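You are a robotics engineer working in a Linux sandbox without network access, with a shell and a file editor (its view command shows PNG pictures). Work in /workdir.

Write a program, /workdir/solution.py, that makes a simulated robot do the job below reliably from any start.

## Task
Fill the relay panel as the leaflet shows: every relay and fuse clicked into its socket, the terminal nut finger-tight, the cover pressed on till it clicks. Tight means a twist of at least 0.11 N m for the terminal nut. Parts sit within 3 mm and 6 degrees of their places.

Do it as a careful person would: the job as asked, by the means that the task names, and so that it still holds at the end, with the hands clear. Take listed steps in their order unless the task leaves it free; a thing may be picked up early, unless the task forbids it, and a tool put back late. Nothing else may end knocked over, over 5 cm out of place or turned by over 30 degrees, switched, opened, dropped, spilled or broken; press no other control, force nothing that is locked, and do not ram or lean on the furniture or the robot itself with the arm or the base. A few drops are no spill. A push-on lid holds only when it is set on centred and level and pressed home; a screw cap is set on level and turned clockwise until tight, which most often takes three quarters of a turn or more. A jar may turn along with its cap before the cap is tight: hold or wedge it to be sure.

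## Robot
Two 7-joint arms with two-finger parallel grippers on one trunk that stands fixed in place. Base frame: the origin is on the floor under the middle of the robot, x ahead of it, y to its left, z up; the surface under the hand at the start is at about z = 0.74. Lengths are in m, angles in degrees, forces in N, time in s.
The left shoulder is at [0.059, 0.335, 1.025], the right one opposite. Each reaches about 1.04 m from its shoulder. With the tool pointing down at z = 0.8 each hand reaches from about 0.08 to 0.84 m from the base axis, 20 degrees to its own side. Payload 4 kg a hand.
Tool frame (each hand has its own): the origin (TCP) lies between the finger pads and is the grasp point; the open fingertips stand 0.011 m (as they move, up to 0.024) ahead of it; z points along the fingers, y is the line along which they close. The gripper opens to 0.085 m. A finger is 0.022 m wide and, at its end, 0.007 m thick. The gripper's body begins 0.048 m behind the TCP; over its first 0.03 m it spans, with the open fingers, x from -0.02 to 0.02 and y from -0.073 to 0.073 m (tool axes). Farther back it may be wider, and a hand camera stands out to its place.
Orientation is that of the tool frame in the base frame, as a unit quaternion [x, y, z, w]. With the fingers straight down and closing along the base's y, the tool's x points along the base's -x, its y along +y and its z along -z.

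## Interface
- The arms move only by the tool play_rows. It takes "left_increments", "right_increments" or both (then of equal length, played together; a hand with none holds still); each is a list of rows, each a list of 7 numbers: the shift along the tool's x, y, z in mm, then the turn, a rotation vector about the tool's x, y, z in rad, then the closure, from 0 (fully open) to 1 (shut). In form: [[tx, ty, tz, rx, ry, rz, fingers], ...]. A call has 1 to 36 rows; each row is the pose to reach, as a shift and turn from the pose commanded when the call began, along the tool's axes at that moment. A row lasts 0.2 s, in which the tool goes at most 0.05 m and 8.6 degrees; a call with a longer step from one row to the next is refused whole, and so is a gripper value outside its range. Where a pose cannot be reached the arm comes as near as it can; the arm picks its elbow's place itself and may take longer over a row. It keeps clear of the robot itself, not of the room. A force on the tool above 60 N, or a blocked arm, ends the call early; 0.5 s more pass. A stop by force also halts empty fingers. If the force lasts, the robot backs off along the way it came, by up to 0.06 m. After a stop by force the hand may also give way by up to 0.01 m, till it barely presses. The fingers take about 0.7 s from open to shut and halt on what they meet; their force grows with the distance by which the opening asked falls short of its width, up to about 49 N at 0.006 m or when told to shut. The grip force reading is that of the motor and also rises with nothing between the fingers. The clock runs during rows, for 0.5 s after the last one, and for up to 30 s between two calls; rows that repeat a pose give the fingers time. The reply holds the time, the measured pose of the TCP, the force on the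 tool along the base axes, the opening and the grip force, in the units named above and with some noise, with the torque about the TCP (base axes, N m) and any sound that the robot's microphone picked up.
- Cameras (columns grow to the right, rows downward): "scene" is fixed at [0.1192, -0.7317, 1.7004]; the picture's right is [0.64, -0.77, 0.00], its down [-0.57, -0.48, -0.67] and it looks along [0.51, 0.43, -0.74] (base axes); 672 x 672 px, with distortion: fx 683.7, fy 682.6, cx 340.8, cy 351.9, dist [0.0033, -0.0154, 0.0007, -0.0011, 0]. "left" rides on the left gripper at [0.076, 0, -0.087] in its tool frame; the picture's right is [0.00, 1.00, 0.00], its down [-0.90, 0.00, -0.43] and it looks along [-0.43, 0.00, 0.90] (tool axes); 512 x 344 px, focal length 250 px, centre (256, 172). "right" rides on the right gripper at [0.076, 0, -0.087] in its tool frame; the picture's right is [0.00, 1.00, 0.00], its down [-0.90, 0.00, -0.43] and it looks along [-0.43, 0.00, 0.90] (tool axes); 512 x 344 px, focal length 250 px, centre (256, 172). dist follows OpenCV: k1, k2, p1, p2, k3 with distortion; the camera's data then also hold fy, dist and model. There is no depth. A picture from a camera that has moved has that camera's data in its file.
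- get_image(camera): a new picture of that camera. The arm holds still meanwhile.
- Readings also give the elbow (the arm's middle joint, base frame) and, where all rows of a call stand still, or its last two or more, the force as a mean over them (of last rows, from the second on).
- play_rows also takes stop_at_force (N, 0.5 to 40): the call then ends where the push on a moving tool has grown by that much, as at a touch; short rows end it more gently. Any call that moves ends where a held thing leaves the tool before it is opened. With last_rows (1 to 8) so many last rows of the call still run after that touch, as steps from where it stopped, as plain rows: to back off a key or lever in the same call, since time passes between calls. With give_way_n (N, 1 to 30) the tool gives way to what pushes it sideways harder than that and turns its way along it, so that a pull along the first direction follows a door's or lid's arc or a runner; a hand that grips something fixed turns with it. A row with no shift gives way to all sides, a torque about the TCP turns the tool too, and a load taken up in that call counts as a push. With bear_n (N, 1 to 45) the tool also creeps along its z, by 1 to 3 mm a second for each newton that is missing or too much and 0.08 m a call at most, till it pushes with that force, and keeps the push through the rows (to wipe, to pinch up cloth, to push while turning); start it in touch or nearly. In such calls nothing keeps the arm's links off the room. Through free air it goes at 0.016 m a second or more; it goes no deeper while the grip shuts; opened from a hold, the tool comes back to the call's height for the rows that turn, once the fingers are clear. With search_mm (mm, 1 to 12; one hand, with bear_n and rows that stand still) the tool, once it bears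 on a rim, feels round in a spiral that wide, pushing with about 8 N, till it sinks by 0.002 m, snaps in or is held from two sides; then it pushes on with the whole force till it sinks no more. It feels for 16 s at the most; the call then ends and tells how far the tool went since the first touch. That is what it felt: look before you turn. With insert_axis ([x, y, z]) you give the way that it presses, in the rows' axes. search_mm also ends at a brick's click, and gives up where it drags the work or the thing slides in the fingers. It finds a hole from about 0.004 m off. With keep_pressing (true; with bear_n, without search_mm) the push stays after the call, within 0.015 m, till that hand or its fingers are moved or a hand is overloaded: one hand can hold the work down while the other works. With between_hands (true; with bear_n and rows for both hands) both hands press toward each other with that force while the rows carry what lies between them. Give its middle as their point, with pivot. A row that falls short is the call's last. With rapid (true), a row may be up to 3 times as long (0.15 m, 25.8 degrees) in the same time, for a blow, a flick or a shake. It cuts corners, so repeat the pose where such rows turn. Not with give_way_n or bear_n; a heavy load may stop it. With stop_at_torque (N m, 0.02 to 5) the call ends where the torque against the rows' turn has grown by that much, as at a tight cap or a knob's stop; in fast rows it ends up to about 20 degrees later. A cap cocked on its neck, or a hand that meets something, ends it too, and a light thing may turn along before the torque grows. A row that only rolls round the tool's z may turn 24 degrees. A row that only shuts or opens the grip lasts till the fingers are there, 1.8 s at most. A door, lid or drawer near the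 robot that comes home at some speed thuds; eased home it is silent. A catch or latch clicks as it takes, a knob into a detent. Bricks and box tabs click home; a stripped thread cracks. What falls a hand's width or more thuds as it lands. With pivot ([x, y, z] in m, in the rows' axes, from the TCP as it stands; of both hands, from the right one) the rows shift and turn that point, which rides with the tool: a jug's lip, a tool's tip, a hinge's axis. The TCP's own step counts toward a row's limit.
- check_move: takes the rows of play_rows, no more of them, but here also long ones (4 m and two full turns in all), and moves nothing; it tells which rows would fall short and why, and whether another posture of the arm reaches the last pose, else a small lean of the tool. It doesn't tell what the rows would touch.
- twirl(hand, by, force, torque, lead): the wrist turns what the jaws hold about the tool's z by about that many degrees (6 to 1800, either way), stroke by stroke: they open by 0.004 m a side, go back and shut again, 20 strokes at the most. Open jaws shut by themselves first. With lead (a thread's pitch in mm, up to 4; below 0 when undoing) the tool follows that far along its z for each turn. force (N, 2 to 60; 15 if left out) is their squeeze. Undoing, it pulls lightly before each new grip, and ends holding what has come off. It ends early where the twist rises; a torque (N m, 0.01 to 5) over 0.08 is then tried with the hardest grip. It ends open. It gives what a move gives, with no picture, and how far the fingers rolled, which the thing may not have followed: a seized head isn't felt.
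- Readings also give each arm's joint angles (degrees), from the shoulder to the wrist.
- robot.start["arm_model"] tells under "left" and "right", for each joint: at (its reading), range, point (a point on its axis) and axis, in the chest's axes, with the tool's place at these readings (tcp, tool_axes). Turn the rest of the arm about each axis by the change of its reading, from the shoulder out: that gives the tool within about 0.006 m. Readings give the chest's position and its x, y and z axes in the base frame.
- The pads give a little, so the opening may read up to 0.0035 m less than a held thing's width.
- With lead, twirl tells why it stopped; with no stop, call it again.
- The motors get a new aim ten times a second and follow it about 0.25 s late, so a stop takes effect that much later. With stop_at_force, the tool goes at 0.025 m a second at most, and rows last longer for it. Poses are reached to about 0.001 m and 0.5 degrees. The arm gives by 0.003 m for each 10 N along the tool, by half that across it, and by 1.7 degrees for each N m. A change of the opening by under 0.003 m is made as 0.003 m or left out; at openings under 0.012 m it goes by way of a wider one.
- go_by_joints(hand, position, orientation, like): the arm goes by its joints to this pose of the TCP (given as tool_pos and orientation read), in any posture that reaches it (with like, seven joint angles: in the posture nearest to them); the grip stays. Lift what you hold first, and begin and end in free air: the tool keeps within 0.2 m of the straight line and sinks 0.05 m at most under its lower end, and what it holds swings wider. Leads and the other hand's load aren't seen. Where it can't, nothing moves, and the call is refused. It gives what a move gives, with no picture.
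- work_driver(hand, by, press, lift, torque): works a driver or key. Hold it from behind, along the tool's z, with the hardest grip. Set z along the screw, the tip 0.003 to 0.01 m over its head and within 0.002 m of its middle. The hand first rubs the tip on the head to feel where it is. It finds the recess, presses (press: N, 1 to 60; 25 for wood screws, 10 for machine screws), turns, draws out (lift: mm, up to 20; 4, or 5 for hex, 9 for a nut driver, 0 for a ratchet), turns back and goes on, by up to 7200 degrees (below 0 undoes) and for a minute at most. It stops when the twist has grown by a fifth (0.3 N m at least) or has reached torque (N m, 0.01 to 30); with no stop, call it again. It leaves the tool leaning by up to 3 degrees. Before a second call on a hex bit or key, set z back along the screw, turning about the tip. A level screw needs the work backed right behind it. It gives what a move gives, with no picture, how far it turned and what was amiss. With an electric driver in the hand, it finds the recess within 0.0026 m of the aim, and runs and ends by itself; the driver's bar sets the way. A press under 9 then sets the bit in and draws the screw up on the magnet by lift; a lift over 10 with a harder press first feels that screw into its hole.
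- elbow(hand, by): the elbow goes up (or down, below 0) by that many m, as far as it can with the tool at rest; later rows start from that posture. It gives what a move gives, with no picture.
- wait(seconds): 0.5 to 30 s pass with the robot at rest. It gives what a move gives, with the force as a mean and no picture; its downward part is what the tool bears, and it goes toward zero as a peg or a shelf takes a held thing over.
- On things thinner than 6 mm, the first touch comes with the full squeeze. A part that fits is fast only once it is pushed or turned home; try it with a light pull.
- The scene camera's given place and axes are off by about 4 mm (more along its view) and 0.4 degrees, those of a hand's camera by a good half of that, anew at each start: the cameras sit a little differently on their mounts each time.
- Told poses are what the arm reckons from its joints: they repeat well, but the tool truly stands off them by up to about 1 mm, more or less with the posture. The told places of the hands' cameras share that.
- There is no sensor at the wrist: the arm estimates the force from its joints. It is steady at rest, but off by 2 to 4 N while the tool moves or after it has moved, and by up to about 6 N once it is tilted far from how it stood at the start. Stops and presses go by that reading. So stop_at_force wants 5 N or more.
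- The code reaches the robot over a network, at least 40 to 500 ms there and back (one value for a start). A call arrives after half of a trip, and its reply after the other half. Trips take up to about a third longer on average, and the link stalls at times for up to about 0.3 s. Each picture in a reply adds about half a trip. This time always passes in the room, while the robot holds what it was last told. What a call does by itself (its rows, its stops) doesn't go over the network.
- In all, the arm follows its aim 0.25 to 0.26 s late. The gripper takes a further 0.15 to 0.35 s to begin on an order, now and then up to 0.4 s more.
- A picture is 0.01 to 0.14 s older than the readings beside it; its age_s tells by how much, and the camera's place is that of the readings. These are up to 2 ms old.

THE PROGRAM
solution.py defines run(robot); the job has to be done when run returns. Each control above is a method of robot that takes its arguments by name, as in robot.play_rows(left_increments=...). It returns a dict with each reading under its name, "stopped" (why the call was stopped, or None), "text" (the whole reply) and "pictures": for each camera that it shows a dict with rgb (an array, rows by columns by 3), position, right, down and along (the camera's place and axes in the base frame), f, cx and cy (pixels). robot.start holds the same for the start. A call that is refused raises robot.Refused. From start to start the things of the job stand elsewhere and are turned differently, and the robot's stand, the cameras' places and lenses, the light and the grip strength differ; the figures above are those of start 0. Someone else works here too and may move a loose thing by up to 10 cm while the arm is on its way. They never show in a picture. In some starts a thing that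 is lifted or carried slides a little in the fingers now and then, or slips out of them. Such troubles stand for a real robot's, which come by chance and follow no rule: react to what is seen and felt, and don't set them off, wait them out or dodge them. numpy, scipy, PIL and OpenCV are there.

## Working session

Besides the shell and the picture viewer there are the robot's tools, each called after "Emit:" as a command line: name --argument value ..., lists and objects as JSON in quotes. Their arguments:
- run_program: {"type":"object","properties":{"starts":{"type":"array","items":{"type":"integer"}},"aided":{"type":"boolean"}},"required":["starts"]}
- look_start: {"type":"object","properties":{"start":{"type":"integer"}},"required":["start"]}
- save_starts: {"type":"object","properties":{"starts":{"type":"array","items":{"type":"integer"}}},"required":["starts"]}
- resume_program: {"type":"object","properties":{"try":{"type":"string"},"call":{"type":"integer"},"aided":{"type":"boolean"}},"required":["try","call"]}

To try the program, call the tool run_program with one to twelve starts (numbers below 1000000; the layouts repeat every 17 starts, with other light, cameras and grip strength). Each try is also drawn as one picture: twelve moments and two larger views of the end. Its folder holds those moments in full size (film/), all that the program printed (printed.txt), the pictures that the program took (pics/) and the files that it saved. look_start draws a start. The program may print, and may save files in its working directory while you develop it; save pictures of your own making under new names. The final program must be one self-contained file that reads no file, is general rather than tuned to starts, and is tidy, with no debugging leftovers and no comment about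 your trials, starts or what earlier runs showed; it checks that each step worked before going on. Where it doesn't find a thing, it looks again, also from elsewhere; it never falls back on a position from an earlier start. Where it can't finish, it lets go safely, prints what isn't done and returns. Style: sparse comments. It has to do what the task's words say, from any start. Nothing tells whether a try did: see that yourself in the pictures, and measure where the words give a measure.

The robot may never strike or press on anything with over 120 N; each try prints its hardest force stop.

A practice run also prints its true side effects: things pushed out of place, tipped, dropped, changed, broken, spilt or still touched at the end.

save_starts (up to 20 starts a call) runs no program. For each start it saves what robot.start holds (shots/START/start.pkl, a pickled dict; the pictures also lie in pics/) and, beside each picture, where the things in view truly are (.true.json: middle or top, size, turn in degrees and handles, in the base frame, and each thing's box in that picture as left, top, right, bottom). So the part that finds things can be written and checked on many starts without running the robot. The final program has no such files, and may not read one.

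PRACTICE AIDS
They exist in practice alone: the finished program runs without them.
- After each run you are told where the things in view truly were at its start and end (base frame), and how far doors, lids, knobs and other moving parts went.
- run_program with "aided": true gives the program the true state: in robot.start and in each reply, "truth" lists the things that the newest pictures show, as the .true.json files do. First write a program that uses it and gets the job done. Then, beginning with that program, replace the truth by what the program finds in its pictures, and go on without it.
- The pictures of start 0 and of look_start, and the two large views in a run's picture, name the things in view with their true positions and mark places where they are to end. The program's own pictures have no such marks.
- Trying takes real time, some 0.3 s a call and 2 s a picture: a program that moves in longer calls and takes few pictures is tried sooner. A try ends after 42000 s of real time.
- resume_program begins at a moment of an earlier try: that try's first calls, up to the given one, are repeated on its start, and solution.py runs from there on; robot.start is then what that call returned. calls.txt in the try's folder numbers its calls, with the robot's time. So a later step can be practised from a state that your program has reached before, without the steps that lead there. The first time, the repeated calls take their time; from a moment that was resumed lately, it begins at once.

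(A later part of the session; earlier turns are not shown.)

```bash
cd /workdir && cat src/d_view.py
```

```text
# ---------------------------------------------------------------- pictures

TABLE = 0.74
FIELD_ORIGIN, FIELD_STEP, FIELD_SIZE = np.array([0.20, -0.85]), 3 * MM, (280, 560)
# hue, its tolerance, and the saturation at which a pixel half belongs to the colour
HUES = {"red": (0, 9, 0.38), "orange": (20, 6.5, 0.45), "yellow": (46, 7, 0.45), "green": (131, 14, 0.3),
        "blue": (222, 14, 0.36), "purple": (267, 18, 0.28), "wood": (31, 5, 0.25)}


def ramp(x, zero, one):
    return np.clip((x - zero) / (one - zero), 0, 1)


def blur(image, sigma):
    return cv2.GaussianBlur(image, (0, 0), sigma)


def table_colour(pictures):
    """The commonest colour in these pictures, which serves as the camera's neutral grey."""
    pixels = np.concatenate([p["rgb"][:200:4, ::4].reshape(-1, 3) for p in pictures]) + 0.5
    colour = np.median(pixels, 0)
    for _ in range(4):
        ratio = pixels / colour
        level = ratio.mean(1)
        alike = (np.abs(ratio / level[:, None] - 1).max(1) < 0.05) & (np.abs(level - 1) < 0.25)
        if alike.sum() > 100:
            colour = np.median(pixels[alike], 0)
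    return colour.astype(np.float32)


@dataclass(eq=False)
class Camera:
    grey: np.ndarray
    mount: np.ndarray = field(default_factory=pose)


class View:
    """A picture with its camera, and the depth of the known things that may hide others in it."""

    def __init__(self, picture, camera):
        self.camera = camera
        self.told = pose(np.column_stack([picture["right"], picture["down"], picture["along"]]), picture["position"])
        self.f, self.centre = float(picture["f"]), np.array([picture["cx"], picture["cy"]], np.float32)
        self.rgb = blur(picture["rgb"].astype(np.float32) / camera.grey, 0.7)
        self.size = np.array(self.rgb.shape[1::-1])
        self.hue, self.saturation, self.value = cv2.split(cv2.cvtColor(self.rgb, cv2.COLOR_RGB2HSV))
        self.depth = np.full(self.rgb.shape[:2], 9.0, np.float32)
        gx, gy = cv2.Scharr(self.rgb, -1, 1, 0) / 32, cv2.Scharr(self.rgb, -1, 0, 1) / 32
        xx, yy, xy = (gx * gx).mean(2), (gy * gy).mean(2), (gx * gy).mean(2)
        slope = np.sqrt(xx + yy)
        strength = slope / (cv2.dilate(slope, np.ones((5, 5))) + 2.5 * np.median(slope) + 0.002)
        self.edges = np.dstack([xx - yy, 2 * xy]) * (strength / (xx + yy + 1e-12))[..., None]

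    @property
    def T(self):
        return self.told @ self.camera.mount

    @property
    def eye(self):
        return self.T[:3, 3]

    def project(self, points):
        local = apply(inv(self.T), points)
        return self.centre + self.f * local[..., :2] / np.maximum(local[..., 2:], 1e-3), local[..., 2]

    def place(self, X):
        """Pixels of camera-frame points (poses by 3 by points), and whether nothing known hides them."""
        depth = np.maximum(X[:, 2], 1e-3)
        u, v = self.centre[0] + self.f * X[:, 0] / depth, self.centre[1] + self.f * X[:, 1] / depth
        return u, v, depth < cv2.remap(self.depth, u, v, cv2.INTER_NEAREST) + 3 * MM

    def shows(self, point, border=12, slack=0.02):
        pixel, depth = self.project(point)
        if depth < 0.03 or (pixel < border).any() or (pixel > self.size - 1 - border).any():
            return False
        return depth < self.depth[int(pixel[1]), int(pixel[0])] + slack

    def block(self, T, boxes):
        C = inv(T) @ self.T
        for b in boxes:
            pixels, depth = self.project(apply(T, corners(b)))
            low, high = np.clip([pixels.min(0), pixels.max(0) + 2], 0, self.size).astype(int)
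            if depth.max() < 0.01 or (high <= low).any():
                continue
            u = ((np.arange(low[0], high[0]) - self.centre[0]) / self.f).astype(np.float32)
            v = ((np.arange(low[1], high[1]) - self.centre[1]) / self.f).astype(np.float32)[:, None]
            enter, leave = 0.01, 9.0
            for (x, y, z, origin), ends in zip(C[:3].tolist(), b.T.tolist()):
                ray = 1 / (x * u + y * v + z + 1e-7)
                one, two = (ends[0] - origin) * ray, (ends[1] - origin) * ray
                enter, leave = np.maximum(enter, np.minimum(one, two)), np.minimum(leave, np.maximum(one, two))
            window = self.depth[low[1]:high[1], low[0]:high[0]]
            np.minimum(window, np.where(enter < leave, enter, 9.0), out=window)

    def mask(self, colour):
        """How far each pixel belongs to a colour, from 0 to 1."""
        if colour in HUES:
            hue, tolerance, half = HUES[colour]
            off = np.abs((self.hue - hue + 180) % 360 - 180)
            return (ramp(off, 1.3 * tolerance, 0.7 * tolerance) * ramp(self.saturation, 0.6 * half, 1.4 * half)
                    * ramp(self.value, 0.25, 0.45))
        if colour == "black":
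            return ramp(self.value, 0.68, 0.42) * ramp(self.saturation, 0.35, 0.2)
        tint = blur(self.rgb[..., 2] - self.rgb[..., 0], 1.5) / (blur(self.value, 1.5) + 0.05)
        if colour == "cream":
            return ramp(tint, -0.03, -0.08) * ramp(self.saturation, 0.32, 0.22) * ramp(self.value, 0.9, 1.15)
        neutral = ramp(cv2.dilate(self.saturation, np.ones((5, 5))), 0.26, 0.18) * ramp(self.value, 0.45, 0.6)
        if colour == "glass":
            return ramp(tint, 0.02, 0.05) * neutral
        around = cv2.medianBlur(np.uint8(ramp(tint[::4, ::4], -0.01, 0.054) * 255), 31) / np.float32(4000) - 0.01
        return ramp(tint - cv2.resize(around, tint.shape[::-1]), 0.008, 0.028) * neutral

    def layers(self, colour, sigma):
        """Edge directions, and a colour's mask with its slope, blurred for a search within sigma pixels."""
        wide = math.hypot(sigma, 1.2)
        mask = blur(self.mask(colour), max(sigma, 0.8)) if colour else np.zeros_like(self.value)
        slope = [cv2.Scharr(mask, -1, *way) * (2.5 * wide / 32) for way in ((1, 0), (0, 1))]
        return np.dstack([blur(self.edges, sigma) * (wide / 1.2) ** 0.8, *slope]), mask


def field_points(z):
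    i, j = np.indices(FIELD_SIZE)
    return np.dstack([FIELD_ORIGIN[0] + i * FIELD_STEP, FIELD_ORIGIN[1] + j * FIELD_STEP, np.full(FIELD_SIZE, z)])


def votes(views, colour, heights):
    """For level grids over the table: how far the views show the colour there (up to 0.5) or another (-0.5)."""
    total, count = np.zeros((2, len(heights), *FIELD_SIZE), np.float32)
    i, j = np.ogrid[:FIELD_SIZE[0], :FIELD_SIZE[1]]
    for view in views:
        image = np.dstack([view.mask(colour), view.depth])
        K = np.array([[view.f, 0, view.centre[0]], [0, view.f, view.centre[1]], [0, 0, 1]])
        for k, z in enumerate(heights):
            grid = np.array([[0, FIELD_STEP, FIELD_ORIGIN[0]], [FIELD_STEP, 0, FIELD_ORIGIN[1]], [0, 0, TABLE + z], [0, 0, 1]])
            H = K @ inv(view.T)[:3] @ grid
            seen = cv2.warpPerspective(image, H, FIELD_SIZE[::-1], flags=cv2.INTER_NEAREST | cv2.WARP_INVERSE_MAP)
            depth = np.float32(H[2, 0] * j + H[2, 2]) + np.float32(H[2, 1] * i)
            weight = (depth > 0.03) & (depth < seen[..., 1]) & (depth < 0.65)
            total[k] += (seen[..., 0] - 0.5) * weight
            count[k] += weight
    return total / (count + 0.5), count


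def search_flat(views, probes, yaws):
    """Best pose on the table for probes: (colour, height, [(box, weight), ...]). Gives the pose and its score."""
    maps = [votes(views, colour, [z])[0][0] for colour, z, _ in probes]
    reach = math.ceil(max(np.linalg.norm(np.abs(b[:, :2]).max(0)) for *_, zones in probes for b, _ in zones) / FIELD_STEP)
    offsets = np.dstack([*np.mgrid[-reach:reach + 1, -reach:reach + 1] * FIELD_STEP, np.zeros((2 * reach + 1,) * 2)])
    best = (None, -np.inf)
    for yaw in yaws:
        local, score = apply(turn("z", -yaw), offsets)[..., :2], 0
        for share, (*_, zones) in zip(maps, probes):
            inside = [((local >= b[0, :2]) & (local <= b[1, :2])).all(2) for b, _ in zones]
            kernel = sum(m * (weight / max(1, m.sum())) for m, (_, weight) in zip(inside, zones))
            score = score + cv2.filter2D(share, -1, kernel.astype(np.float32), borderType=cv2.BORDER_CONSTANT)
        if score.max() > best[1]:
            at = FIELD_ORIGIN + np.array(np.unravel_index(score.argmax(), FIELD_SIZE)) * FIELD_STEP
            best = (shift(*at, TABLE) @ turn("z", yaw), float(score.max()))
    return best


# ---------------------------------------------------------------- fitting shapes to pictures

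def rectangle(half_x, half_y, z, x=0.0, y=0.0):
    return np.array([(x + i * half_x, y + j * half_y, z) for i, j in ((1, 1), (-1, 1), (-1, -1), (1, -1))]) * MM


def polygon(sides, radius, z, x=0.0, y=0.0):
    return np.array([heading((k + 0.5) * 360 / sides) * radius + (x, y, z) for k in range(sides)]) * MM


def loop(ring):
    return list(zip(ring, np.roll(ring, -1, 0)))


class Shape:
    """Sample points on the edges and faces of a convex body between two rings, and on wires that it may hide."""

    def __init__(self, low, high, wires=(), step=7 * MM):
        self.core = np.array([np.r_[low, high].min(0), np.r_[low, high].max(0)])
        self.middle = self.core.mean(0)
        n = len(low)
        walls = [unit(np.cross(low[(k + 1) % n] - low[k], high[k] - low[k])) for k in range(n)]
        edges = [(*e, walls[k], -UP) for k, e in enumerate(loop(low))]
        edges += [(*e, walls[k], UP) for k, e in enumerate(loop(high))]
        edges += [(low[k], high[k], walls[k - 1], walls[k]) for k in range(n)]
        edges += [(a, b, 0 * UP, 0 * UP) for a, b in wires]
        rows = []
        for a, b, one, two in edges:
            length = np.linalg.norm(b - a)
            count = max(1, round(length / step))
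            along = unit(np.cross(one, two)) if one.any() else unit(b - a)
            rows += [[*(a + (b - a) * (k + 0.5) / count), *along, *one, *two, length / count] for k in range(count)]
        rows = np.array(rows, np.float32)
        self.points, self.along, self.one, self.two, self.length = np.hsplit(rows, [3, 6, 9, 12])
        self.wire = ~self.one.any(1)
        self.inner = (self.middle + 0.55 * (np.r_[low, high] - self.middle)).astype(np.float32)

    def outline(self, view, poses):
        """The edge samples for each pose: camera place, pixel, image normal, weight, and side of the body (or 0)."""
        C = (inv(view.T) @ poses).astype(np.float32)
        R, t = C[:, :3, :3], C[:, :3, 3:]
        eye = -(t.transpose(0, 2, 1) @ R)[:, 0]
        X = R @ self.points.T + t
        u, v, free = view.place(X)
        one, two = (eye @ n.T > (n * self.points).sum(1) for n in (self.one, self.two))
        front = one | two
        if self.wire.any():
            front[:, self.wire] = ~hidden(self.points[self.wire], eye, self.core)
        normal = np.cross(X, R @ self.along.T, axis=1)
        size = np.hypot(normal[:, 0], normal[:, 1]) + 1e-9
        weight = self.length.T * (front & free) * np.minimum(size / np.maximum(X[:, 2], 1e-3), 1)
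        return X, u, v, normal[:, 0] / size, normal[:, 1] / size, weight, two.astype(np.float32) - one

    def evidence(self, view, layers, poses, tinted):
        """For each pose, how well the view bears it out, and the most that it could."""
        edges, mask = layers
        _, u, v, nx, ny, weight, rim = self.outline(view, poses)
        seen = cv2.remap(edges, u, v, cv2.INTER_LINEAR)
        score = seen[..., 0] * (nx * nx - ny * ny) + seen[..., 1] * 2 * nx * ny - 0.2
        score += tinted * (rim * (seen[..., 2] * nx + seen[..., 3] * ny) - 0.2 * np.abs(rim))
        got, most = (weight * score).sum(1), (weight * (1 + tinted * np.abs(rim))).sum(1) * 0.8
        C = (inv(view.T) @ poses).astype(np.float32)
        u, v, free = view.place(C[:, :3, :3] @ self.inner.T + C[:, :3, 3:])
        share = 0.3 * tinted * self.length[~self.wire].sum() / len(self.inner)
        got += share * (free * (cv2.remap(mask, u, v, cv2.INTER_LINEAR) - 0.5)).sum(1)
        return got, most + 0.5 * share * free.sum(1)

    def matches(self, view, T, radius):
        """Picture edges near the samples: the samples' camera places, pixels per metre there, offsets and weights."""
        X, u, v, nx, ny, weight, _ = (a[0] for a in self.outline(view, T[None]))
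        steps = np.linspace(-1, 1, 2 * math.ceil(3 * radius) + 3, dtype=np.float32) * (radius + 0.4)
        seen = cv2.remap(view.edges, u[:, None] + nx[:, None] * steps, v[:, None] + ny[:, None] * steps, cv2.INTER_CUBIC)
        line = seen[..., 0] * (nx * nx - ny * ny)[:, None] + seen[..., 1] * (2 * nx * ny)[:, None]
        before, here, after = line[:, :-2], line[:, 1:-1], line[:, 2:]
        merit = here * (here > before) * (here >= after) * np.exp(-(steps[1:-1] / radius) ** 2)
        at = np.arange(len(u)), merit.argmax(1)
        bend = np.minimum(before[at] - 2 * here[at] + after[at], -1e-6)
        offset = steps[1:-1][at[1]] + (steps[1] - steps[0]) * 0.5 * (before[at] - after[at]) / bend
        good = (weight > 0) & (merit[at] > 0.15)
        X, nx, ny = X.T[good], nx[good], ny[good]
        slope = np.column_stack([nx, ny, -(nx * X[:, 0] + ny * X[:, 1]) / X[:, 2]]) * view.f / X[:, 2:]
        return X, slope, offset[good], (weight / self.length[:, 0] * here[at] ** 2)[good]


def sigmas(spread):
    return np.r_[np.multiply(spread[:3], MM), np.radians(spread[3:])]


def adjust(views, shapes, poses, spread, radii, cameras=(), frame=np.eye(3)):
    """Moves shapes, and the mounts of these cameras, till the shapes' edges lie on the pictures' edges.

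    The spread (three mm, three degrees, along the frame's axes) tells how far a shape may be off."""
    poses = list(poses)
    scale = np.r_[np.tile(sigmas(spread), len(shapes)), np.tile(sigmas((2, 2, 2, 0.3, 0.3, 0.3)), len(cameras))]
    total = np.zeros(len(scale))
    for radius in radii:
        normal, pull = np.eye(len(scale)), -total
        for view, (k, shape) in itertools.product(views, enumerate(shapes)):
            X, slope, offset, weight = shape.matches(view, poses[k], radius)
            J = np.zeros((len(X), len(scale)))
            arm, way = apply(view.T, X) - apply(poses[k], shape.middle), slope @ view.T[:3, :3].T
            J[:, 6 * k:6 * k + 6] = np.c_[way @ frame, np.cross(arm, way) @ frame]
            if view.camera in cameras:
                at = 6 * (len(shapes) + cameras.index(view.camera))
                J[:, at:at + 6] = -np.c_[slope, np.cross(X, slope)]
            weighted = (J * scale).T * (weight / (1 + (2 * offset / radius) ** 2))
            normal, pull = normal + weighted @ (J * scale), pull + weighted @ offset
        step = np.linalg.solve(normal, pull)
        total += step
        steps = (step * scale).reshape(-1, 6)
        for k, shape in enumerate(shapes):
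            about = pose(frame, apply(poses[k], shape.middle))
            poses[k] = about @ twist(steps[k]) @ inv(about) @ poses[k]
        for camera, v in zip(cameras, steps[len(shapes):]):
            camera.mount = camera.mount @ twist(v)
    return poses


class Fit:
    """Searches the pose of a shape that agrees best with some views."""

    def __init__(self, views, colour, near, prior=None):
        self.views, self.colour, self.near, self.prior = views, colour, near, prior
        self.tinted = {None: 0.0, "grey": 0.4}.get(colour, 1.0)
        self.random = np.random.default_rng(0)
        self.cache = {}

    def layers(self, reach):
        if reach not in self.cache:
            self.cache[reach] = [v.layers(self.colour, max(0.5, reach * v.f / max(0.05, v.project(self.near)[1])))
                                 for v in self.views]
        return self.cache[reach]

    def weigh(self, shape, poses, reach):
        return np.sum([shape.evidence(view, layers, poses, self.tinted)
                       for view, layers in zip(self.views, self.layers(reach))], 0)

    def score(self, shape, poses, reach):
        got = self.weigh(shape, poses, reach)[0] / (0.6 * shape.length.sum() * len(self.views))
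        return got - self.prior(poses) if self.prior else got

    def quality(self, shape, T):
        got, most = self.weigh(shape, T[None], 0)[:, 0]
        return float(got / (most + 0.1 * shape.length.sum()))

    def climb(self, shape, seeds, spread, reach, rounds=6, crowd=40, frame=None):
        """Improves each seed by trying poses around it; spread is (mm, mm, mm, degrees, degrees, degrees).

        Gives the poses, best first, and their scores."""
        seeds = np.array(seeds)
        frame = np.eye(3) if frame is None else frame
        spread = sigmas(spread)
        rank = np.log(crowd / 5 + 0.5) - np.log(np.arange(1, crowd // 5 + 1))

        def moved(steps):
            steps = (steps * spread).reshape(len(seeds), -1, 2, 3) @ frame.T
            out = np.repeat(seeds[:, None], steps.shape[1], 1)
            turns = Rotation.from_rotvec(steps[:, :, 1].reshape(-1, 3)).as_matrix().reshape(*steps.shape[:2], 3, 3)
            out[..., :3, :3] = turns @ out[..., :3, :3]
            out[..., :3, 3] += steps[:, :, 0] + (seeds[:, None, :3, :3] - out[..., :3, :3]) @ shape.middle
            return out.reshape(-1, 4, 4)

        for k in range(rounds):
            steps = self.random.standard_normal((len(seeds), crowd // 2, 6)) * 0.3 ** (k / rounds)
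            steps = np.concatenate([steps, -steps], 1)
            order = np.argsort(-self.score(shape, moved(steps), reach).reshape(len(seeds), -1))[:, :len(rank)]
            seeds = moved(rank / rank.sum() @ np.take_along_axis(steps, order[..., None], 1))
        scores = self.score(shape, seeds, reach)
        order = np.argsort(-scores)
        return seeds[order], scores[order]

    def settle(self, shape, T, spread, reaches, frame=None):
        for k, reach in enumerate(reaches):
            T = self.climb(shape, [T], np.multiply(spread, 0.4 ** k), reach, 8, 60, frame)[0][0]
        return T
```

```bash
cd /workdir && cat src/e_things.py
```

```text
# ---------------------------------------------------------------- the things on the table

PITCH = 46
SOCKET_TOP = 43
# rows as the leaflet orders them: place across the panel (mm), and the parts from left to right
ROWS = [(46, "grey black purple black grey"), (-8, "red yellow orange green blue"), (-47, "green blue yellow red orange")]
COLUMNS = [14 + PITCH * k for k in (2, 1, 0, -1, -2)]
STUD = (-28, -112)
SOCKET_SIZES = [(16, 16), (6.6, 17.6), (6.6, 17.6)]


def socket_boxes(rows, columns, top):
    return [box((x - a, x + a), (y - b, y + b), (0, top)) for x, (a, b) in zip(rows, SOCKET_SIZES) for y in columns]


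def top_wires(boxes):
    return [wire for b in boxes for wire in loop(corners(b)[[1, 3, 7, 5]])]


PANEL_SOCKETS = socket_boxes([x for x, _ in ROWS], COLUMNS, SOCKET_TOP)
PANEL_BOXES = [box(90, 150, (0, 8)), box(78.5, 133.5, (0, 22)), box(74.5, 129.5, (0, 28)), *PANEL_SOCKETS,
               box((STUD[0] - 10, STUD[0] + 10), (STUD[1] - 10, STUD[1] + 10), (0, 48))]
PANEL = Shape(rectangle(78.3, 133.3, 8), rectangle(78.3, 133.3, 21),
              top_wires([PANEL_BOXES[0], *PANEL_SOCKETS]) + loop(polygon(8, 11.5, 44, *STUD)), 14 * MM)
PANEL_PROBES = [("black", 0.028, [(box(78, 133, 0), 1)]),
                ("wood", 0.008, [(box(90, 150, 0), 6), (box(80, 135, 0), -4), (box(110, 170, 0), -2)])]

TRAY_BOXES = [box(85, 120, (0, 8)), *socket_boxes((48, -18, -62), PITCH * np.arange(-2, 3), 21)]
TRAY = Shape(rectangle(85, 120, 0), rectangle(85, 120, 7), top_wires(TRAY_BOXES[1:]), 14 * MM)
TRAY_PROBES = [("cream", 0.012, [(box(85, 120, 0), 4), (box(110, 145, 0), -4)])]

HANDLE = box(40, 6, (55, 77))
COVER_BOXES = [box(133.5, 78.5, (0, 55)), HANDLE]
COVER = Shape(rectangle(40, 6, 55), rectangle(40, 6, 77),
              loop(rectangle(133.3, 78.3, 0)) + loop(rectangle(133.3, 78.3, 54.5)), 10 * MM)
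COVER_PROBES = [("glass", 0.04, [(box(130, 76, 0), 2.5), (box(165, 110, 0), -2)]),
                ("black", 0.066, [(box(40, 6, 0), 1), (box(55, 22, 0), -1)])]

# the leaflet stands like a tent; its frame lies under the middle of its foot edge, x to the back
LEAFLET_FACE = turn("y", 29.5)
LEAFLET_BOXES = [box((0, 110), 210, (0, 305))]
LEAFLET = Shape(rectangle(96, 210, 0, 96), rectangle(1, 210, 265, 151), step=20 * MM)
LEAFLET_PROBES = [("cream", 0.003, [(box((0, 12), 208, 0), 1), (box((-15, -1), 208, 0), -1),
                                    (box((0, 40), (215, 260), 0), -0.5), (box((0, 40), (-260, -215), 0), -0.5)])]


def best_views(views, point, count):
    """The views that show a point, nearest first."""
    return sorted((v for v in views if v.shows(point)), key=lambda v: np.linalg.norm(v.eye - point))[:count]


def find_flat(views, shape, colour, probes, yaws):
    """Finds a thing that stands level on the table; gives its pose and how well it shows."""
    T, score = search_flat(views, probes, yaws)
    seeing = [v for v in views if sum(v.shows(p) for p in apply(T, shape.points[::6])) > len(shape.points) / 30]
    if not seeing:
        return T, 0.0
    T, = adjust(seeing, [shape], [T], (8, 8, 0, 0, 0, 3), (7, 7, 6, 5, 4, 3, 2, 2, 1.5, 1.5))
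    return T, min(score, Fit(seeing, colour, T[:3, 3]).quality(shape, T))


# ---------------------------------------------------------------- the loose parts

def blade_wires(places, half, length):
    ends = [np.array([(x - half, y, 0), (x - half, y, -length), (x + half, y, -length), (x + half, y, 0)]) * MM
            for x, y in places]
    return [wire for ring in ends for wire in loop(ring)[:3]]


class Kind:
    """A sort of part. Its body looks the same after each of the turns; the blades tell them apart."""

    def __init__(self, name, low, high, body, blades=None, wires=(), turns=(np.eye(3),)):
        self.name, self.body = name, body
        self.boxes = [body] if blades is None else [body, blades]
        self.bare, self.whole = Shape(low, high), Shape(low, high, wires, 4 * MM)
        self.middle = self.bare.middle
        self.turns = [shift(*self.middle) @ pose(R) @ shift(*-self.middle) for R in turns]
        self.tips = np.vstack([low, high, *(corners(b) for b in self.boxes[1:])])
        self.height = body[1, 2]
        cells = (np.indices((10, 10, 10)).reshape(3, -1).T + 0.5) / 10
        self.filling = body[0] + cells * (body[1] - body[0])


CUBE_TURNS = [axes(z, np.roll(np.abs(z), k)) for z in np.r_[np.eye(3), -np.eye(3)] for k in (1, 2)]
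RELAY = Kind("relay", rectangle(13.7, 13.7, 0.3), rectangle(13.7, 13.7, 25.7), box(14, 14, (0, 26)), box(11.2, 8.5, (-12, 0)),
             blade_wires(itertools.product((-8, 8), repeat=2), 3.1, 12), CUBE_TURNS)
FUSE = Kind("fuse", rectangle(14.3, 3.3, 0), rectangle(14.6, 4.4, 22), box(14.6, 4.45, (0, 22)), box(12.2, 0.5, (-11, 0)),
            blade_wires([(-8.2, 0), (8.2, 0)], 4, 11), [np.eye(3), np.diag([1, -1, -1])])
NUT = Kind("nut", polygon(8, 11.9, 0), polygon(8, 11.6, 18.5), box(11, 11, (0, 19)))
KINDS = {"grey": [RELAY], "black": [RELAY], "purple": [RELAY], "red": [FUSE, NUT],
         "orange": [FUSE], "yellow": [FUSE], "green": [FUSE], "blue": [FUSE]}
ANY_WAY = Rotation.from_quat(np.random.default_rng(0).standard_normal((700, 4))).as_matrix()
LYING = np.array([(turn("z", yaw) @ turn("x", 90))[:3, :3] for yaw in range(0, 360, 10)])


@dataclass(eq=False)
class Part:
    kind: Kind
    colour: str
    T: np.ndarray
    quality: float = 0.0
    doubt: float = 0.0

    @property
    def at(self):
        return apply(self.T, self.kind.middle)


def sunk(points):
    """A prior against poses that put these points into the table."""
    return lambda poses: 40 * np.maximum(0, TABLE - MM - (poses[:, 2, :3] @ points.T + poses[:, 2, 3:]).min(1))


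def tell_ends(fit, kind, T, spread):
    """Of the poses in which the body looks the same, the one that fits with the blades, and its lead over the next."""
    poses, scores = fit.climb(kind.whole, [T @ way for way in kind.turns], spread, 0.7 * MM, 3, 20)
    others = [s for P, s in zip(poses, scores) if angle(P[:3, 2], poses[0][:3, 2]) > 45]
    return poses[0], scores[0] - max(others, default=-1.0)


def fit_part(views, kind, colour, near, floor=0.0):
    """The pose of a part near a point; None if what is there fits worse than the floor."""
    fit = Fit(views, colour, near, sunk(kind.tips[:8]))
    turns = np.r_[ANY_WAY if kind is FUSE else ANY_WAY[:200], LYING, [turn("z", a)[:3, :3] for a in range(0, 180, 15)]]
    seeds = np.tile(np.eye(4), (len(turns), 1, 1))
    seeds[:, :3, :3], seeds[:, :3, 3] = turns, near - turns @ kind.middle
    seeds[:, 2, 3] += fit.prior(seeds) / 40
    seeds = seeds[np.argsort(-fit.score(kind.bare, seeds, 3 * MM))[:10]]
    seeds, _ = fit.climb(kind.bare, seeds, (4, 4, 4, 11, 11, 11), 2 * MM, 5, 30)
    seeds, _ = fit.climb(kind.bare, seeds[:4], (1.5, 1.5, 1.5, 6, 6, 6), 0.7 * MM)
    if fit.quality(kind.bare, seeds[0]) < floor:
        return None
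    fit.prior = sunk(kind.tips)
    T, lead = tell_ends(fit, kind, seeds[0], (0.6, 0.6, 0.6, 2, 2, 2))
    T = fit.climb(kind.whole, [T], (0.8, 0.8, 0.8, 3, 3, 3), 0, 6, 60)[0][0]
    return Part(kind, colour, T, fit.quality(kind.bare, T), lead)


def spots(views, colour):
    """Places where the views agree on a small patch of this colour, the clearest first."""
    heights = np.array([5, 14, 25, 36, 48, 58]) * MM
    levels = []
    for z, share, count in zip(heights, *votes(views, colour, heights)):
        share = np.where(count > 1, share + 0.5, 0)
        around = blur(share, 9) / (blur(np.float32(count > 1), 9) + 0.01)
        levels.append(blur(share, 1.7 if colour in HUES else 2.6) - around - 2 * z)
    levels = np.array(levels)
    best = levels.max(0)
    peaks = np.argwhere((best == ndimage.maximum_filter(best, 7)) & (best > 0.22))
    return [(np.r_[FIELD_ORIGIN + FIELD_STEP * peak, TABLE + heights[levels[:, peak[0], peak[1]].argmax()]], best[tuple(peak)])
            for peak in sorted(peaks, key=lambda peak: -best[tuple(peak)])]
```

```bash
cd /workdir && cat src/f_plan.py src/dev_survey.py dev.py t5.py
```

```text
# ---------------------------------------------------------------- keeping clear

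TABLE_TOP = (shift(z=TABLE), [box(3000, 3000, (-500, 0))])
HAND_POINTS = np.vstack([skin(b, 16 * MM) for b in HAND_BOXES])


class Solids:
    """Boxes to keep clear of, from a list of (pose, boxes)."""

    def __init__(self, things):
        boxes = [(T, b) for T, group in things for b in group]
        self.R = np.array([T[:3, :3] for T, _ in boxes])
        self.centre = np.array([apply(T, b.mean(0)) for T, b in boxes])
        self.half = np.array([(b[1] - b[0]) / 2 for _, b in boxes])

    def distances(self, points, which=slice(None)):
        over = np.abs((points - self.centre[which, None]) @ self.R[which]) - self.half[which, None]
        return np.linalg.norm(np.maximum(over, 0), axis=2) + np.minimum(over.max(2), 0)

    def clearance(self, points, most=0.03):
        middle = (points.min(0) + points.max(0)) / 2
        near = self.distances(middle[None])[:, 0] < np.linalg.norm(points - middle, axis=1).max() + most
        return min(most, self.distances(points, near).min()) if near.any() else most

    def admit(self, T, width, tips=MM, rest=5 * MM, spare=0.0):
        """Whether a hand at this pose stays this far from the boxes, its fingertips taken wider by the spare."""
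        pads, links = finger_points(round(width, 3), spare)
        return all(self.clearance(apply(T, points), margin + MM) >= margin
                   for points, margin in ((pads, tips), (links, (tips + rest) / 2), (HAND_POINTS, rest)))


@functools.lru_cache(None)
def finger_points(width, spare):
    boxes = finger_boxes(width)
    pads = [skin(b + np.array([[-1, -1, 0], [1, 1, 0]]) * spare, 4 * MM) for b in boxes[0::4] + boxes[1::4]]
    return np.vstack(pads), np.vstack([skin(b, 9 * MM) for b in boxes[2::4] + boxes[3::4]])


def hand(T, width):
    return T, HAND_BOXES + finger_boxes(width)


# ---------------------------------------------------------------- grips

DOWN = turn("y", 180)
STATION = np.array([0.42, 0.0, TABLE + 0.14])
HOVER = 70 * MM
# how far each finger stands off the part, the spare room around it, and what so tight a fit costs
ROOM = [(8 * MM, 2.5 * MM, 0.0), (5 * MM, 1.5 * MM, 0.5), (3 * MM, 0.5 * MM, 1.3), (2 * MM, 0.0, 2.2)]


@dataclass(eq=False)
class Grip:
    """A tool pose in a part's frame, and what it is for: "seat", "pass" to the other hand, or "move"."""
    F: np.ndarray
    width: float
    purpose: str
    cost: float = 0.0
    opening: float = OPEN
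    arm: Arm = None


def jaw_frames(kind):
    """Frames at the part's middle whose y is a line that the jaws can close along, with the width there."""
    size = kind.body[1] - kind.body[0]
    length = kind.height - kind.tips[:, 2].min()
    yaws = (0, 45, 90, 135) if kind is NUT else (0, 90)
    sides = [(shift(*kind.middle) @ turn("z", yaw), size[0 if yaw else 1]) for yaw in yaws]
    return sides + [(shift(z=kind.height - length / 2) @ turn("x", 90), length)]


def pad_area(kind, F, width):
    """How much of the part's body lies between the pads, in square mm."""
    local = apply(inv(F), kind.filling)
    inside = (np.abs(local[:, 0]) < 11 * MM) & (local[:, 2] < tip(width))
    return inside.mean() * np.prod(kind.body[1] - kind.body[0]) / width / MM ** 2


def top_grips(kind, yaws):
    """Grips from the top by which a part can be seated, the straightest first."""
    hold, reach = {FUSE: (14, 9), RELAY: (18, 8), NUT: (14, 6)}[kind]
    for pitch, yaw in itertools.product((0, 4, -4, 8, -8, 12, -12, 17, -17, 22, -22), yaws):
        width = 2 * kind.body[1, 0 if yaw % 180 else 1]
        beyond = (reach - 9 * math.sin(math.radians(abs(pitch)))) * MM
        F = shift(z=hold * MM) @ turn("z", yaw) @ turn("y", pitch) @ DOWN @ shift(z=beyond - tip(width))
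        yield Grip(F, width, "seat", (pitch / 10) ** 2)


def side_grips(part):
    """All grips from roughly above, with their costs."""
    kind, grips = part.kind, []
    for k, (frame, width) in enumerate(jaw_frames(kind)):
        across = abs(frame[2, 1]) < 0.5
        if not across and kind is NUT:
            continue
        passable = across and kind is not NUT and width > 20 * MM
        slant = 90 - angle((part.T @ frame)[:3, 1], UP)
        for pitch, share in itertools.product(range(-180, 180, 10), (0, 0.5, 1)):
            skew = share * slant
            if abs(skew) > 35 or (share and abs(skew) < 4):
                continue
            A = frame @ turn("y", pitch) @ DOWN
            A = min((A @ turn("x", s * skew) for s in (1, -1)), key=lambda B: abs((part.T @ B)[2, 1]))
            lean = angle((part.T @ A)[:3, 2], -UP)
            if lean > 56:
                continue
            blades = -np.sign(A[2, 0]) if abs(A[2, 0]) > 0.3 else 0
            passing = passable and abs(pitch) >= 80 and abs(skew) < 9
            for side, depth in itertools.product((-5, 0, 5), (9, 6, 4, 2.5, 1, -0.5, -2, -4)):
                F = A @ shift(side * MM, 0, depth * MM - tip(width))
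                area = pad_area(kind, F, width)
                if area < 30:
                    continue
                cost = (lean / 32) ** 2 + 90 / area + (skew / 11) ** 2 + 0.02 * abs(depth - 6) + 1.5 * (not across)
                cost += 0.05 * abs(side - 5 * blades) + ((abs(pitch) - 95) / 70) ** 2 if passing else 0.03 * abs(side)
                for flip in (0, 180):
                    turned = F @ turn("z", flip)
                    grips.append(Grip(turned, width, "pass" if passing else "move", cost + 0.8 * (passing and turned[2, 0] > 0.3)))
    return grips


def seating(arm, grip, seat, solids):
    """The tool pose that puts a part so held on its seat, or None."""
    options = []
    for flip in range(0, 360, 180):
        T = seat @ turn("z", flip) @ grip.F
        q = arm.solve(shift(z=0.05) @ T)
        if q is not None and abs(q[6]) < 2.8 and solids.admit(T, grip.width + 4 * MM, 0.5 * MM):
            options.append((abs(q[6] - arm.q[6]), T))
    return min(options, key=lambda option: option[0])[1] if options else None


def presenting(arm, F):
    """The pose in which a hand with this grip offers the part's top to the other hand."""
    apart = np.clip(angle(F[:3, 2], -UP), 80, 150)
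    lean = turn("x", -arm.sign * apart / 2)
    poses = [lean @ downward((0, 0, 0), yaw) for yaw in (90, -90)]
    T = max(poses, key=lambda T: (T @ inv(F))[:3, 2] @ (0, -arm.sign, 1))
    return shift(*STATION) @ T @ shift(z=-20 * MM)


def taking(arm, part, giver, seat, solids):
    """The grip by which an arm takes a part from the giver's hand (pose, opening) and can seat it, or None."""
    closing = (inv(part.T) @ giver[0])[:3, 1]
    yaws = (0, 180) if abs(closing[0]) > abs(closing[1]) else (90, 270)
    if part.kind is FUSE and yaws != (0, 180):
        return None
    other = Solids([hand(*giver)])
    for grip in top_grips(part.kind, yaws):
        grip.opening = grip.width + 16 * MM
        for shallower in (0, 3 * MM, 6 * MM):
            F = grip.F @ shift(z=-shallower)
            T = part.T @ F
            if not (other.admit(T, grip.opening, 1.8 * MM, 3 * MM) and other.admit(T, grip.width, 1.8 * MM, 3 * MM)):
                continue
            q, grip.F = arm.solve(T), F
            if q is not None and abs(q[6]) < 2.6 and solids.admit(T, grip.opening) and seating(arm, grip, seat, solids) is not None:
                return grip
            break
    return None


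def reachable(grip, part, arm, solids):
    """Fills in the arm and the widest opening with which it gets to this grip; False if there is none."""
    T = part.T @ grip.F
    if not arm.in_range(T) or not solids.admit(T, grip.width, 1.2 * MM):
        return False
    for stand_off, spare, cost in ROOM:
        opening = grip.width + 2 * stand_off
        if all(solids.admit(T @ shift(z=-back), opening, 1.2 * MM, spare=spare) for back in (0, 0.02, 0.045, HOVER)):
            q = arm.solve(T)
            if q is None or abs(q[6]) > 2.85 or arm.solve(T @ shift(z=-HOVER), q) is None:
                return False
            grip.arm, grip.opening, grip.cost = arm, opening, grip.cost + cost
            return True
    return False


def choose_grip(arms, part, seat, solids, failed=()):
    """The best grip on a loose part on its way to a seat (None: just out of the way), or None."""
    kind, extra = part.kind, {}
    straight = list(top_grips(kind, {FUSE: (0, 180), RELAY: (0, 90, 180, 270), NUT: range(0, 360, 45)}[kind]))
    for arm in arms:
        seats = (g.cost for g in straight if seat is not None and seating(arm, g, seat, solids) is not None)
        extra[arm] = min(next(seats, np.inf), 9)
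    options = []
    for arm, other in (arms, arms[::-1]):
        far = np.linalg.norm((part.at - arm.shoulder)[:2])
        for grip in side_grips(part):
            options.append(replace(grip, purpose="move", arm=arm, cost=grip.cost + far + 4.5))
            if grip.purpose == "pass" and extra[other] < 9:
                options.append(replace(grip, arm=arm, cost=grip.cost + far + extra[other]))
        if extra[arm] < 9 and part.T[2, 2] > 0.6:
            options += [replace(grip, arm=arm, cost=grip.cost + far) for grip in straight]
    for grip in options:
        T = part.T @ grip.F
        grip.cost += sum(2.0 for A in failed if np.linalg.norm(A[:3, 3] - T[:3, 3]) < 0.02 and abs(np.sum(A[:3, 1:3] * T[:3, 1:3], 0)).min() > 0.94)
    best = None
    for grip in sorted(options, key=lambda grip: grip.cost):
        if best and grip.cost >= best.cost:
            break
        if not reachable(grip, part, grip.arm, solids) or (best and grip.cost >= best.cost):
            continue
        if grip.purpose == "seat" and seating(grip.arm, grip, seat, solids) is None:
            continue
        if grip.purpose == "pass":
            T = presenting(grip.arm, grip.F)
            held = replace(part, T=T @ inv(grip.F))
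            if grip.arm.solve(T) is None or not taking(arms[arms[0] is grip.arm], held, (T, grip.width), seat, solids):
                continue
        best = grip
    return best

import pickle, time
def sighting(eye, yaw, lean=0.0, toward=0.0):
    R = Rotation.from_rotvec(np.cross(heading(toward), UP) * math.radians(lean)).as_matrix() @ axes(-UP, heading(yaw))
    return pose(R, np.array(eye) - R @ CAMERA_AT)

def survey_poses(arm):
    s = arm.sign
    return [sighting((x, s * y, z), s * yaw, lean, s * toward) for x, y, z, yaw, lean, toward in [
        (.40, .40, 1.08, -170, 0, 0), (.38, .12, 1.08, -170, 0, 0), (.56, .05, 1.05, -150, 25, 0), (.58, .36, 1.07, -170, 25, 0),
        (.56, .42, 1.08, -90, 0, 0), (.56, .22, 1.08, -90, 0, 0), (.56, .02, 1.08, -90, 0, 0),
        (.52, .08, 1.08, 0, 0, 0), (.54, .40, 1.08, 0, 0, 0), (.58, .36, 1.08, 90, 0, 0), (.56, .14, 1.0, 90, 0, 0)]]

def run(robot):
    rig = Rig(robot); shots = []; t0 = time.time()
    def park(arm):
        T = downward((.30, arm.sign * .55, 1.0), -arm.sign * 60); rig.swing(arm, T, arm.solve(T))
    park(rig.left)
    for arm in (rig.right, rig.left):
        for T in survey_poses(arm):
            q = arm.solve(T)
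            if q is None: print('no ik', arm.side, T[:3, 3]); continue
            rig.swing(arm, T, q)
            r = robot.get_image(camera=arm.side); p = dict(r['pictures'][arm.side])
            p.update(cam=arm.side, truth=r.get('truth'), T={a.side: a.T for a in rig.arms}, q={a.side: a.q for a in rig.arms}, width={a.side: a.width for a in rig.arms})
            shots.append(p)
        park(arm)
    pickle.dump(shots, open('shots.pkl', 'wb')); print(time.time() - t0)
import glob, pickle, time, sys
from vw import sheet, crop, load
exec(''.join(open(f).read() for f in sorted(glob.glob('/workdir/src/[a-z]_*.py'))))
np.set_printoptions(suppress=True,linewidth=200,precision=3)
def mkviews(S,grey=None):
    if grey is None: grey={c:Camera(table_colour([p for p in S if p['cam']==c])) for c in {p['cam'] for p in S}}
    V=[]
    for p in S:
        v=View(p,grey[p['cam']]); v.raw=p['rgb']; v.cam=p['cam']
        for side in SIDES:
            v.block(p['T'][side],[grown(b,1.5*MM) for b in finger_boxes(p['width'][side])]+(HAND_BOXES[:1] if side==p['cam'] else HAND_BOXES))
        V.append(v)
    return V
def truths(S):
    out={}
    for p in S:
        for t in p['truth'] or []:
            out[(t['name'],*np.round(t['centre'][:2],2))]=t
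    o=[]
    for t in out.values():
        if not any(u['name']==t['name'] and np.linalg.norm(np.subtract(u['centre'],t['centre']))<.006 for u in o): o.append(t)
    return o
def drawshape(v,shape,T,r=None,s=None,col=(0,255,255)):
    P=apply(T,shape.points); eye=apply(inv(T),v.eye)[None]
    vis=((eye@shape.one.T>(shape.one*shape.points).sum(1))|(eye@shape.two.T>(shape.two*shape.points).sum(1)))[0]
    vis[shape.wire]=~hidden(shape.points[shape.wire],eye,shape.core)[0]
    c,d=v.project(apply(T,shape.middle))
    if r is None: c,r,s=np.array([256,172.]),np.array([256,172]),s or 1
    else: r=r*v.f/d; s=s/(2*r)
    im=crop(v.raw,c,r,s*1.0001)
    for p,a,l in zip(P[vis],shape.along[vis]@T[:3,:3].T,shape.length[vis]):
        U,d=v.project(np.array([p-a*l*.25,p+a*l*.25]))
        if d.min()<.02: continue
        U=np.clip((U-c+r)*s*16,-1e6,1e6).astype(int)
        cv2.line(im,tuple(U[0]),tuple(U[1]),col,1,cv2.LINE_AA,4)
    return im
def fixed(s):
    r=load('/workdir/data/fix.pkl')[s]; S=load(f'/workdir/data/survey{s}.pkl')
    cams={k:Camera(**v) for k,v in r['cams'].items()}; V=mkviews(S,cams)
    for v in V: v.block(r['panel'],PANEL_BOXES); v.block(r['tray'],TRAY_BOXES); v.block(r['cover'],COVER_BOXES); v.block(r['leaflet']@LEAFLET_FACE,LEAFLET_BOXES)
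    return S,V,r,cams

def tname(t): return ('red',NUT) if 'nut' in t['name'] else (t['name'].split()[0],RELAY if 'relay' in t['name'] else FUSE)
def tparts(S): return [t for t in truths(S) if not any(k in t['name'] for k in('cover','leaf','holder'))]
def tcentre(p): return apply(p.T,[0,0,{RELAY:.007,FUSE:.0055,NUT:.0095}[p.kind]])
def seat_of(panel,row,k): return panel@shift(ROWS[row][0]*MM,COLUMNS[k]*MM,SOCKET_TOP*MM)
from dev import *
R=load('data/r0.pkl')+load('data/r1.pkl'); K={'relay':RELAY,'fuse':FUSE,'nut':NUT}; FX=load('data/fix.pkl')
import collections; cnt=collections.Counter()
for s in map(int,sys.argv[1:]):
    st=load(f'shots/{s}/start.pkl'); arms=[Arm(st,x) for x in SIDES]; r=FX[s]
    parts=[Part(K[x['kind']],x['c'],x['T']) for x in R if x['s']==s and x['true']]; seated=[]; line=f'{s:2d}'; t0=time.time()
    def solids(skip): return Solids([TABLE_TOP,(r['panel'],PANEL_BOXES),(r['tray'],TRAY_BOXES),(r['cover'],COVER_BOXES),(r['leaflet']@LEAFLET_FACE,LEAFLET_BOXES)]+[(p.T,p.kind.boxes) for p in parts+seated if p is not skip])
    for row in range(3):
        for k,c in enumerate(ROWS[row][1].split()):
            seat=seat_of(r['panel'],row,k)
            opts=[(choose_grip(arms,p,seat,solids(p)),p) for p in parts if p.colour==c and p.kind is not NUT]
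            g,p=min(opts,key=lambda o:o[0].cost if o[0] else 99)
            line+=' '+(f'{g.arm.side[0]}{g.purpose[0]}{g.cost:.1f}' if g else f'NONE({c},{p.at.round(3)})'); cnt[g.purpose if g else None]+=1
            parts.remove(p); seated.append(replace(p,T=seat))
    print(line,round(time.time()-t0),flush=True)
print(cnt)
```

```bash
cd /workdir && ls; ls src runs runs/004_start0 | head -60; cat t2.py; cat vw.py | head -60
```

```text
ba.py
data
dev.py
pics
runs
shots
solution.py
src
start0
t1.py
t2.py
t3.py
t4.py
t5.py
v
vw.py
runs:
002_start0
003_start0
004_start0
005_start0
006_start0
006_start1
006_start2
006_start3
006_start4
006_start5
006_start6
006_start7
006_start8
007_start10
007_start11
007_start12
007_start13
007_start14
007_start15
007_start16
007_start9

runs/004_start0:
calls.txt
film
film.png
pics
printed.txt
shots.pkl
solution.py

src:
a_geometry.py
b_arm.py
c_rig.py
d_view.py
dev_survey.py
e_things.py
explore_base.py
f_plan.py
from dev import *
cv2.setNumThreads(1)
R=[]
for s in map(int,sys.argv[2:]):
    S,V,r,cams=fixed(s); TP=tparts(S); t0=time.time()
    for c in KINDS:
        for k,(p,m) in enumerate(spots(V,c)[:8]):
            vs=best_views(V,p,6)
            if len(vs)<2: continue
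            for kind in KINDS[c]:
                P=fit_part(vs,kind,c,p,-9)
                t=min([t for t in TP if tname(t)==(c,kind)],key=lambda t:np.linalg.norm(p-t['centre']))
                R.append(dict(s=s,c=c,kind=kind.name,k=k,m=m,q=P.quality,lead=P.doubt,T=P.T,true=np.linalg.norm(p-t['centre'])<.022,err=(tcentre(P)-t['centre'])*1e3,tilt=angle(P.T[:3,2],UP),t=t,nv=len(vs),p=p))
    print(s,time.time()-t0)
pickle.dump(R,open(sys.argv[1],'wb'))
import pickle, sys, numpy as np, cv2
def load(p): return pickle.load(open(p,'rb'))
def sheet(ims, out, cols=2, labels=None):
    h=max(i.shape[0] for i in ims); w=max(i.shape[1] for i in ims)
    rows=(len(ims)+cols-1)//cols
    W=np.zeros((rows*h,cols*w,3),np.uint8)
    for k,i in enumerate(ims):
        i=np.ascontiguousarray(i).copy()
        if labels is not None: cv2.putText(i,str(labels[k]),(3,14),0,0.5,(255,255,0),1,cv2.LINE_AA)
        W[(k//cols)*h:(k//cols)*h+i.shape[0],(k%cols)*w:(k%cols)*w+i.shape[1]]=i
    cv2.imwrite(out,W[...,::-1])
def crop(im,c,r,s):
    if np.isscalar(r): r=(r,r)
    M=np.array([[s,0,-(c[0]-r[0])*s],[0,s,-(c[1]-r[1])*s]],float)
    return cv2.warpAffine(np.ascontiguousarray(im),M,(int(2*r[0]*s),int(2*r[1]*s)),flags=cv2.INTER_CUBIC)
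def proj(p,X):
    d=np.asarray(X)-p['position']; z=d@p['along']
    return np.stack([p['cx']+p['f']*(d@p['right'])/z,p['cy']+p['f']*(d@p['down'])/z],-1)
def rect(p,x0,x1,y0,y1,z,res):
    xs=np.arange(x1,x0,-res); ys=np.arange(y1,y0,-res)
    X,Y=np.meshgrid(xs,ys,indexing='ij')
    uv=proj(p,np.stack([X,Y,np.full_like(X,z)],-1)).astype(np.float32)
    return cv2.remap(np.ascontiguousarray(p['rgb']),uv[...,0],uv[...,1],cv2.INTER_CUBIC)
def ray(p,u,v):
    d=p['along']+p['right']*(u-p['cx'])/p['f']+p['down']*(v-p['cy'])/p['f']; return d/np.linalg.norm(d)
def tri(obs):
    A=np.zeros((3,3));b=np.zeros(3)
    for p,u,v in obs:
        d=ray(p,u,v);M=np.eye(3)-np.outer(d,d);A+=M;b+=M@p['position']
    X=np.linalg.solve(A,b)
    return X,[np.round(proj(p,X)-(u,v),1) for p,u,v in obs]
```

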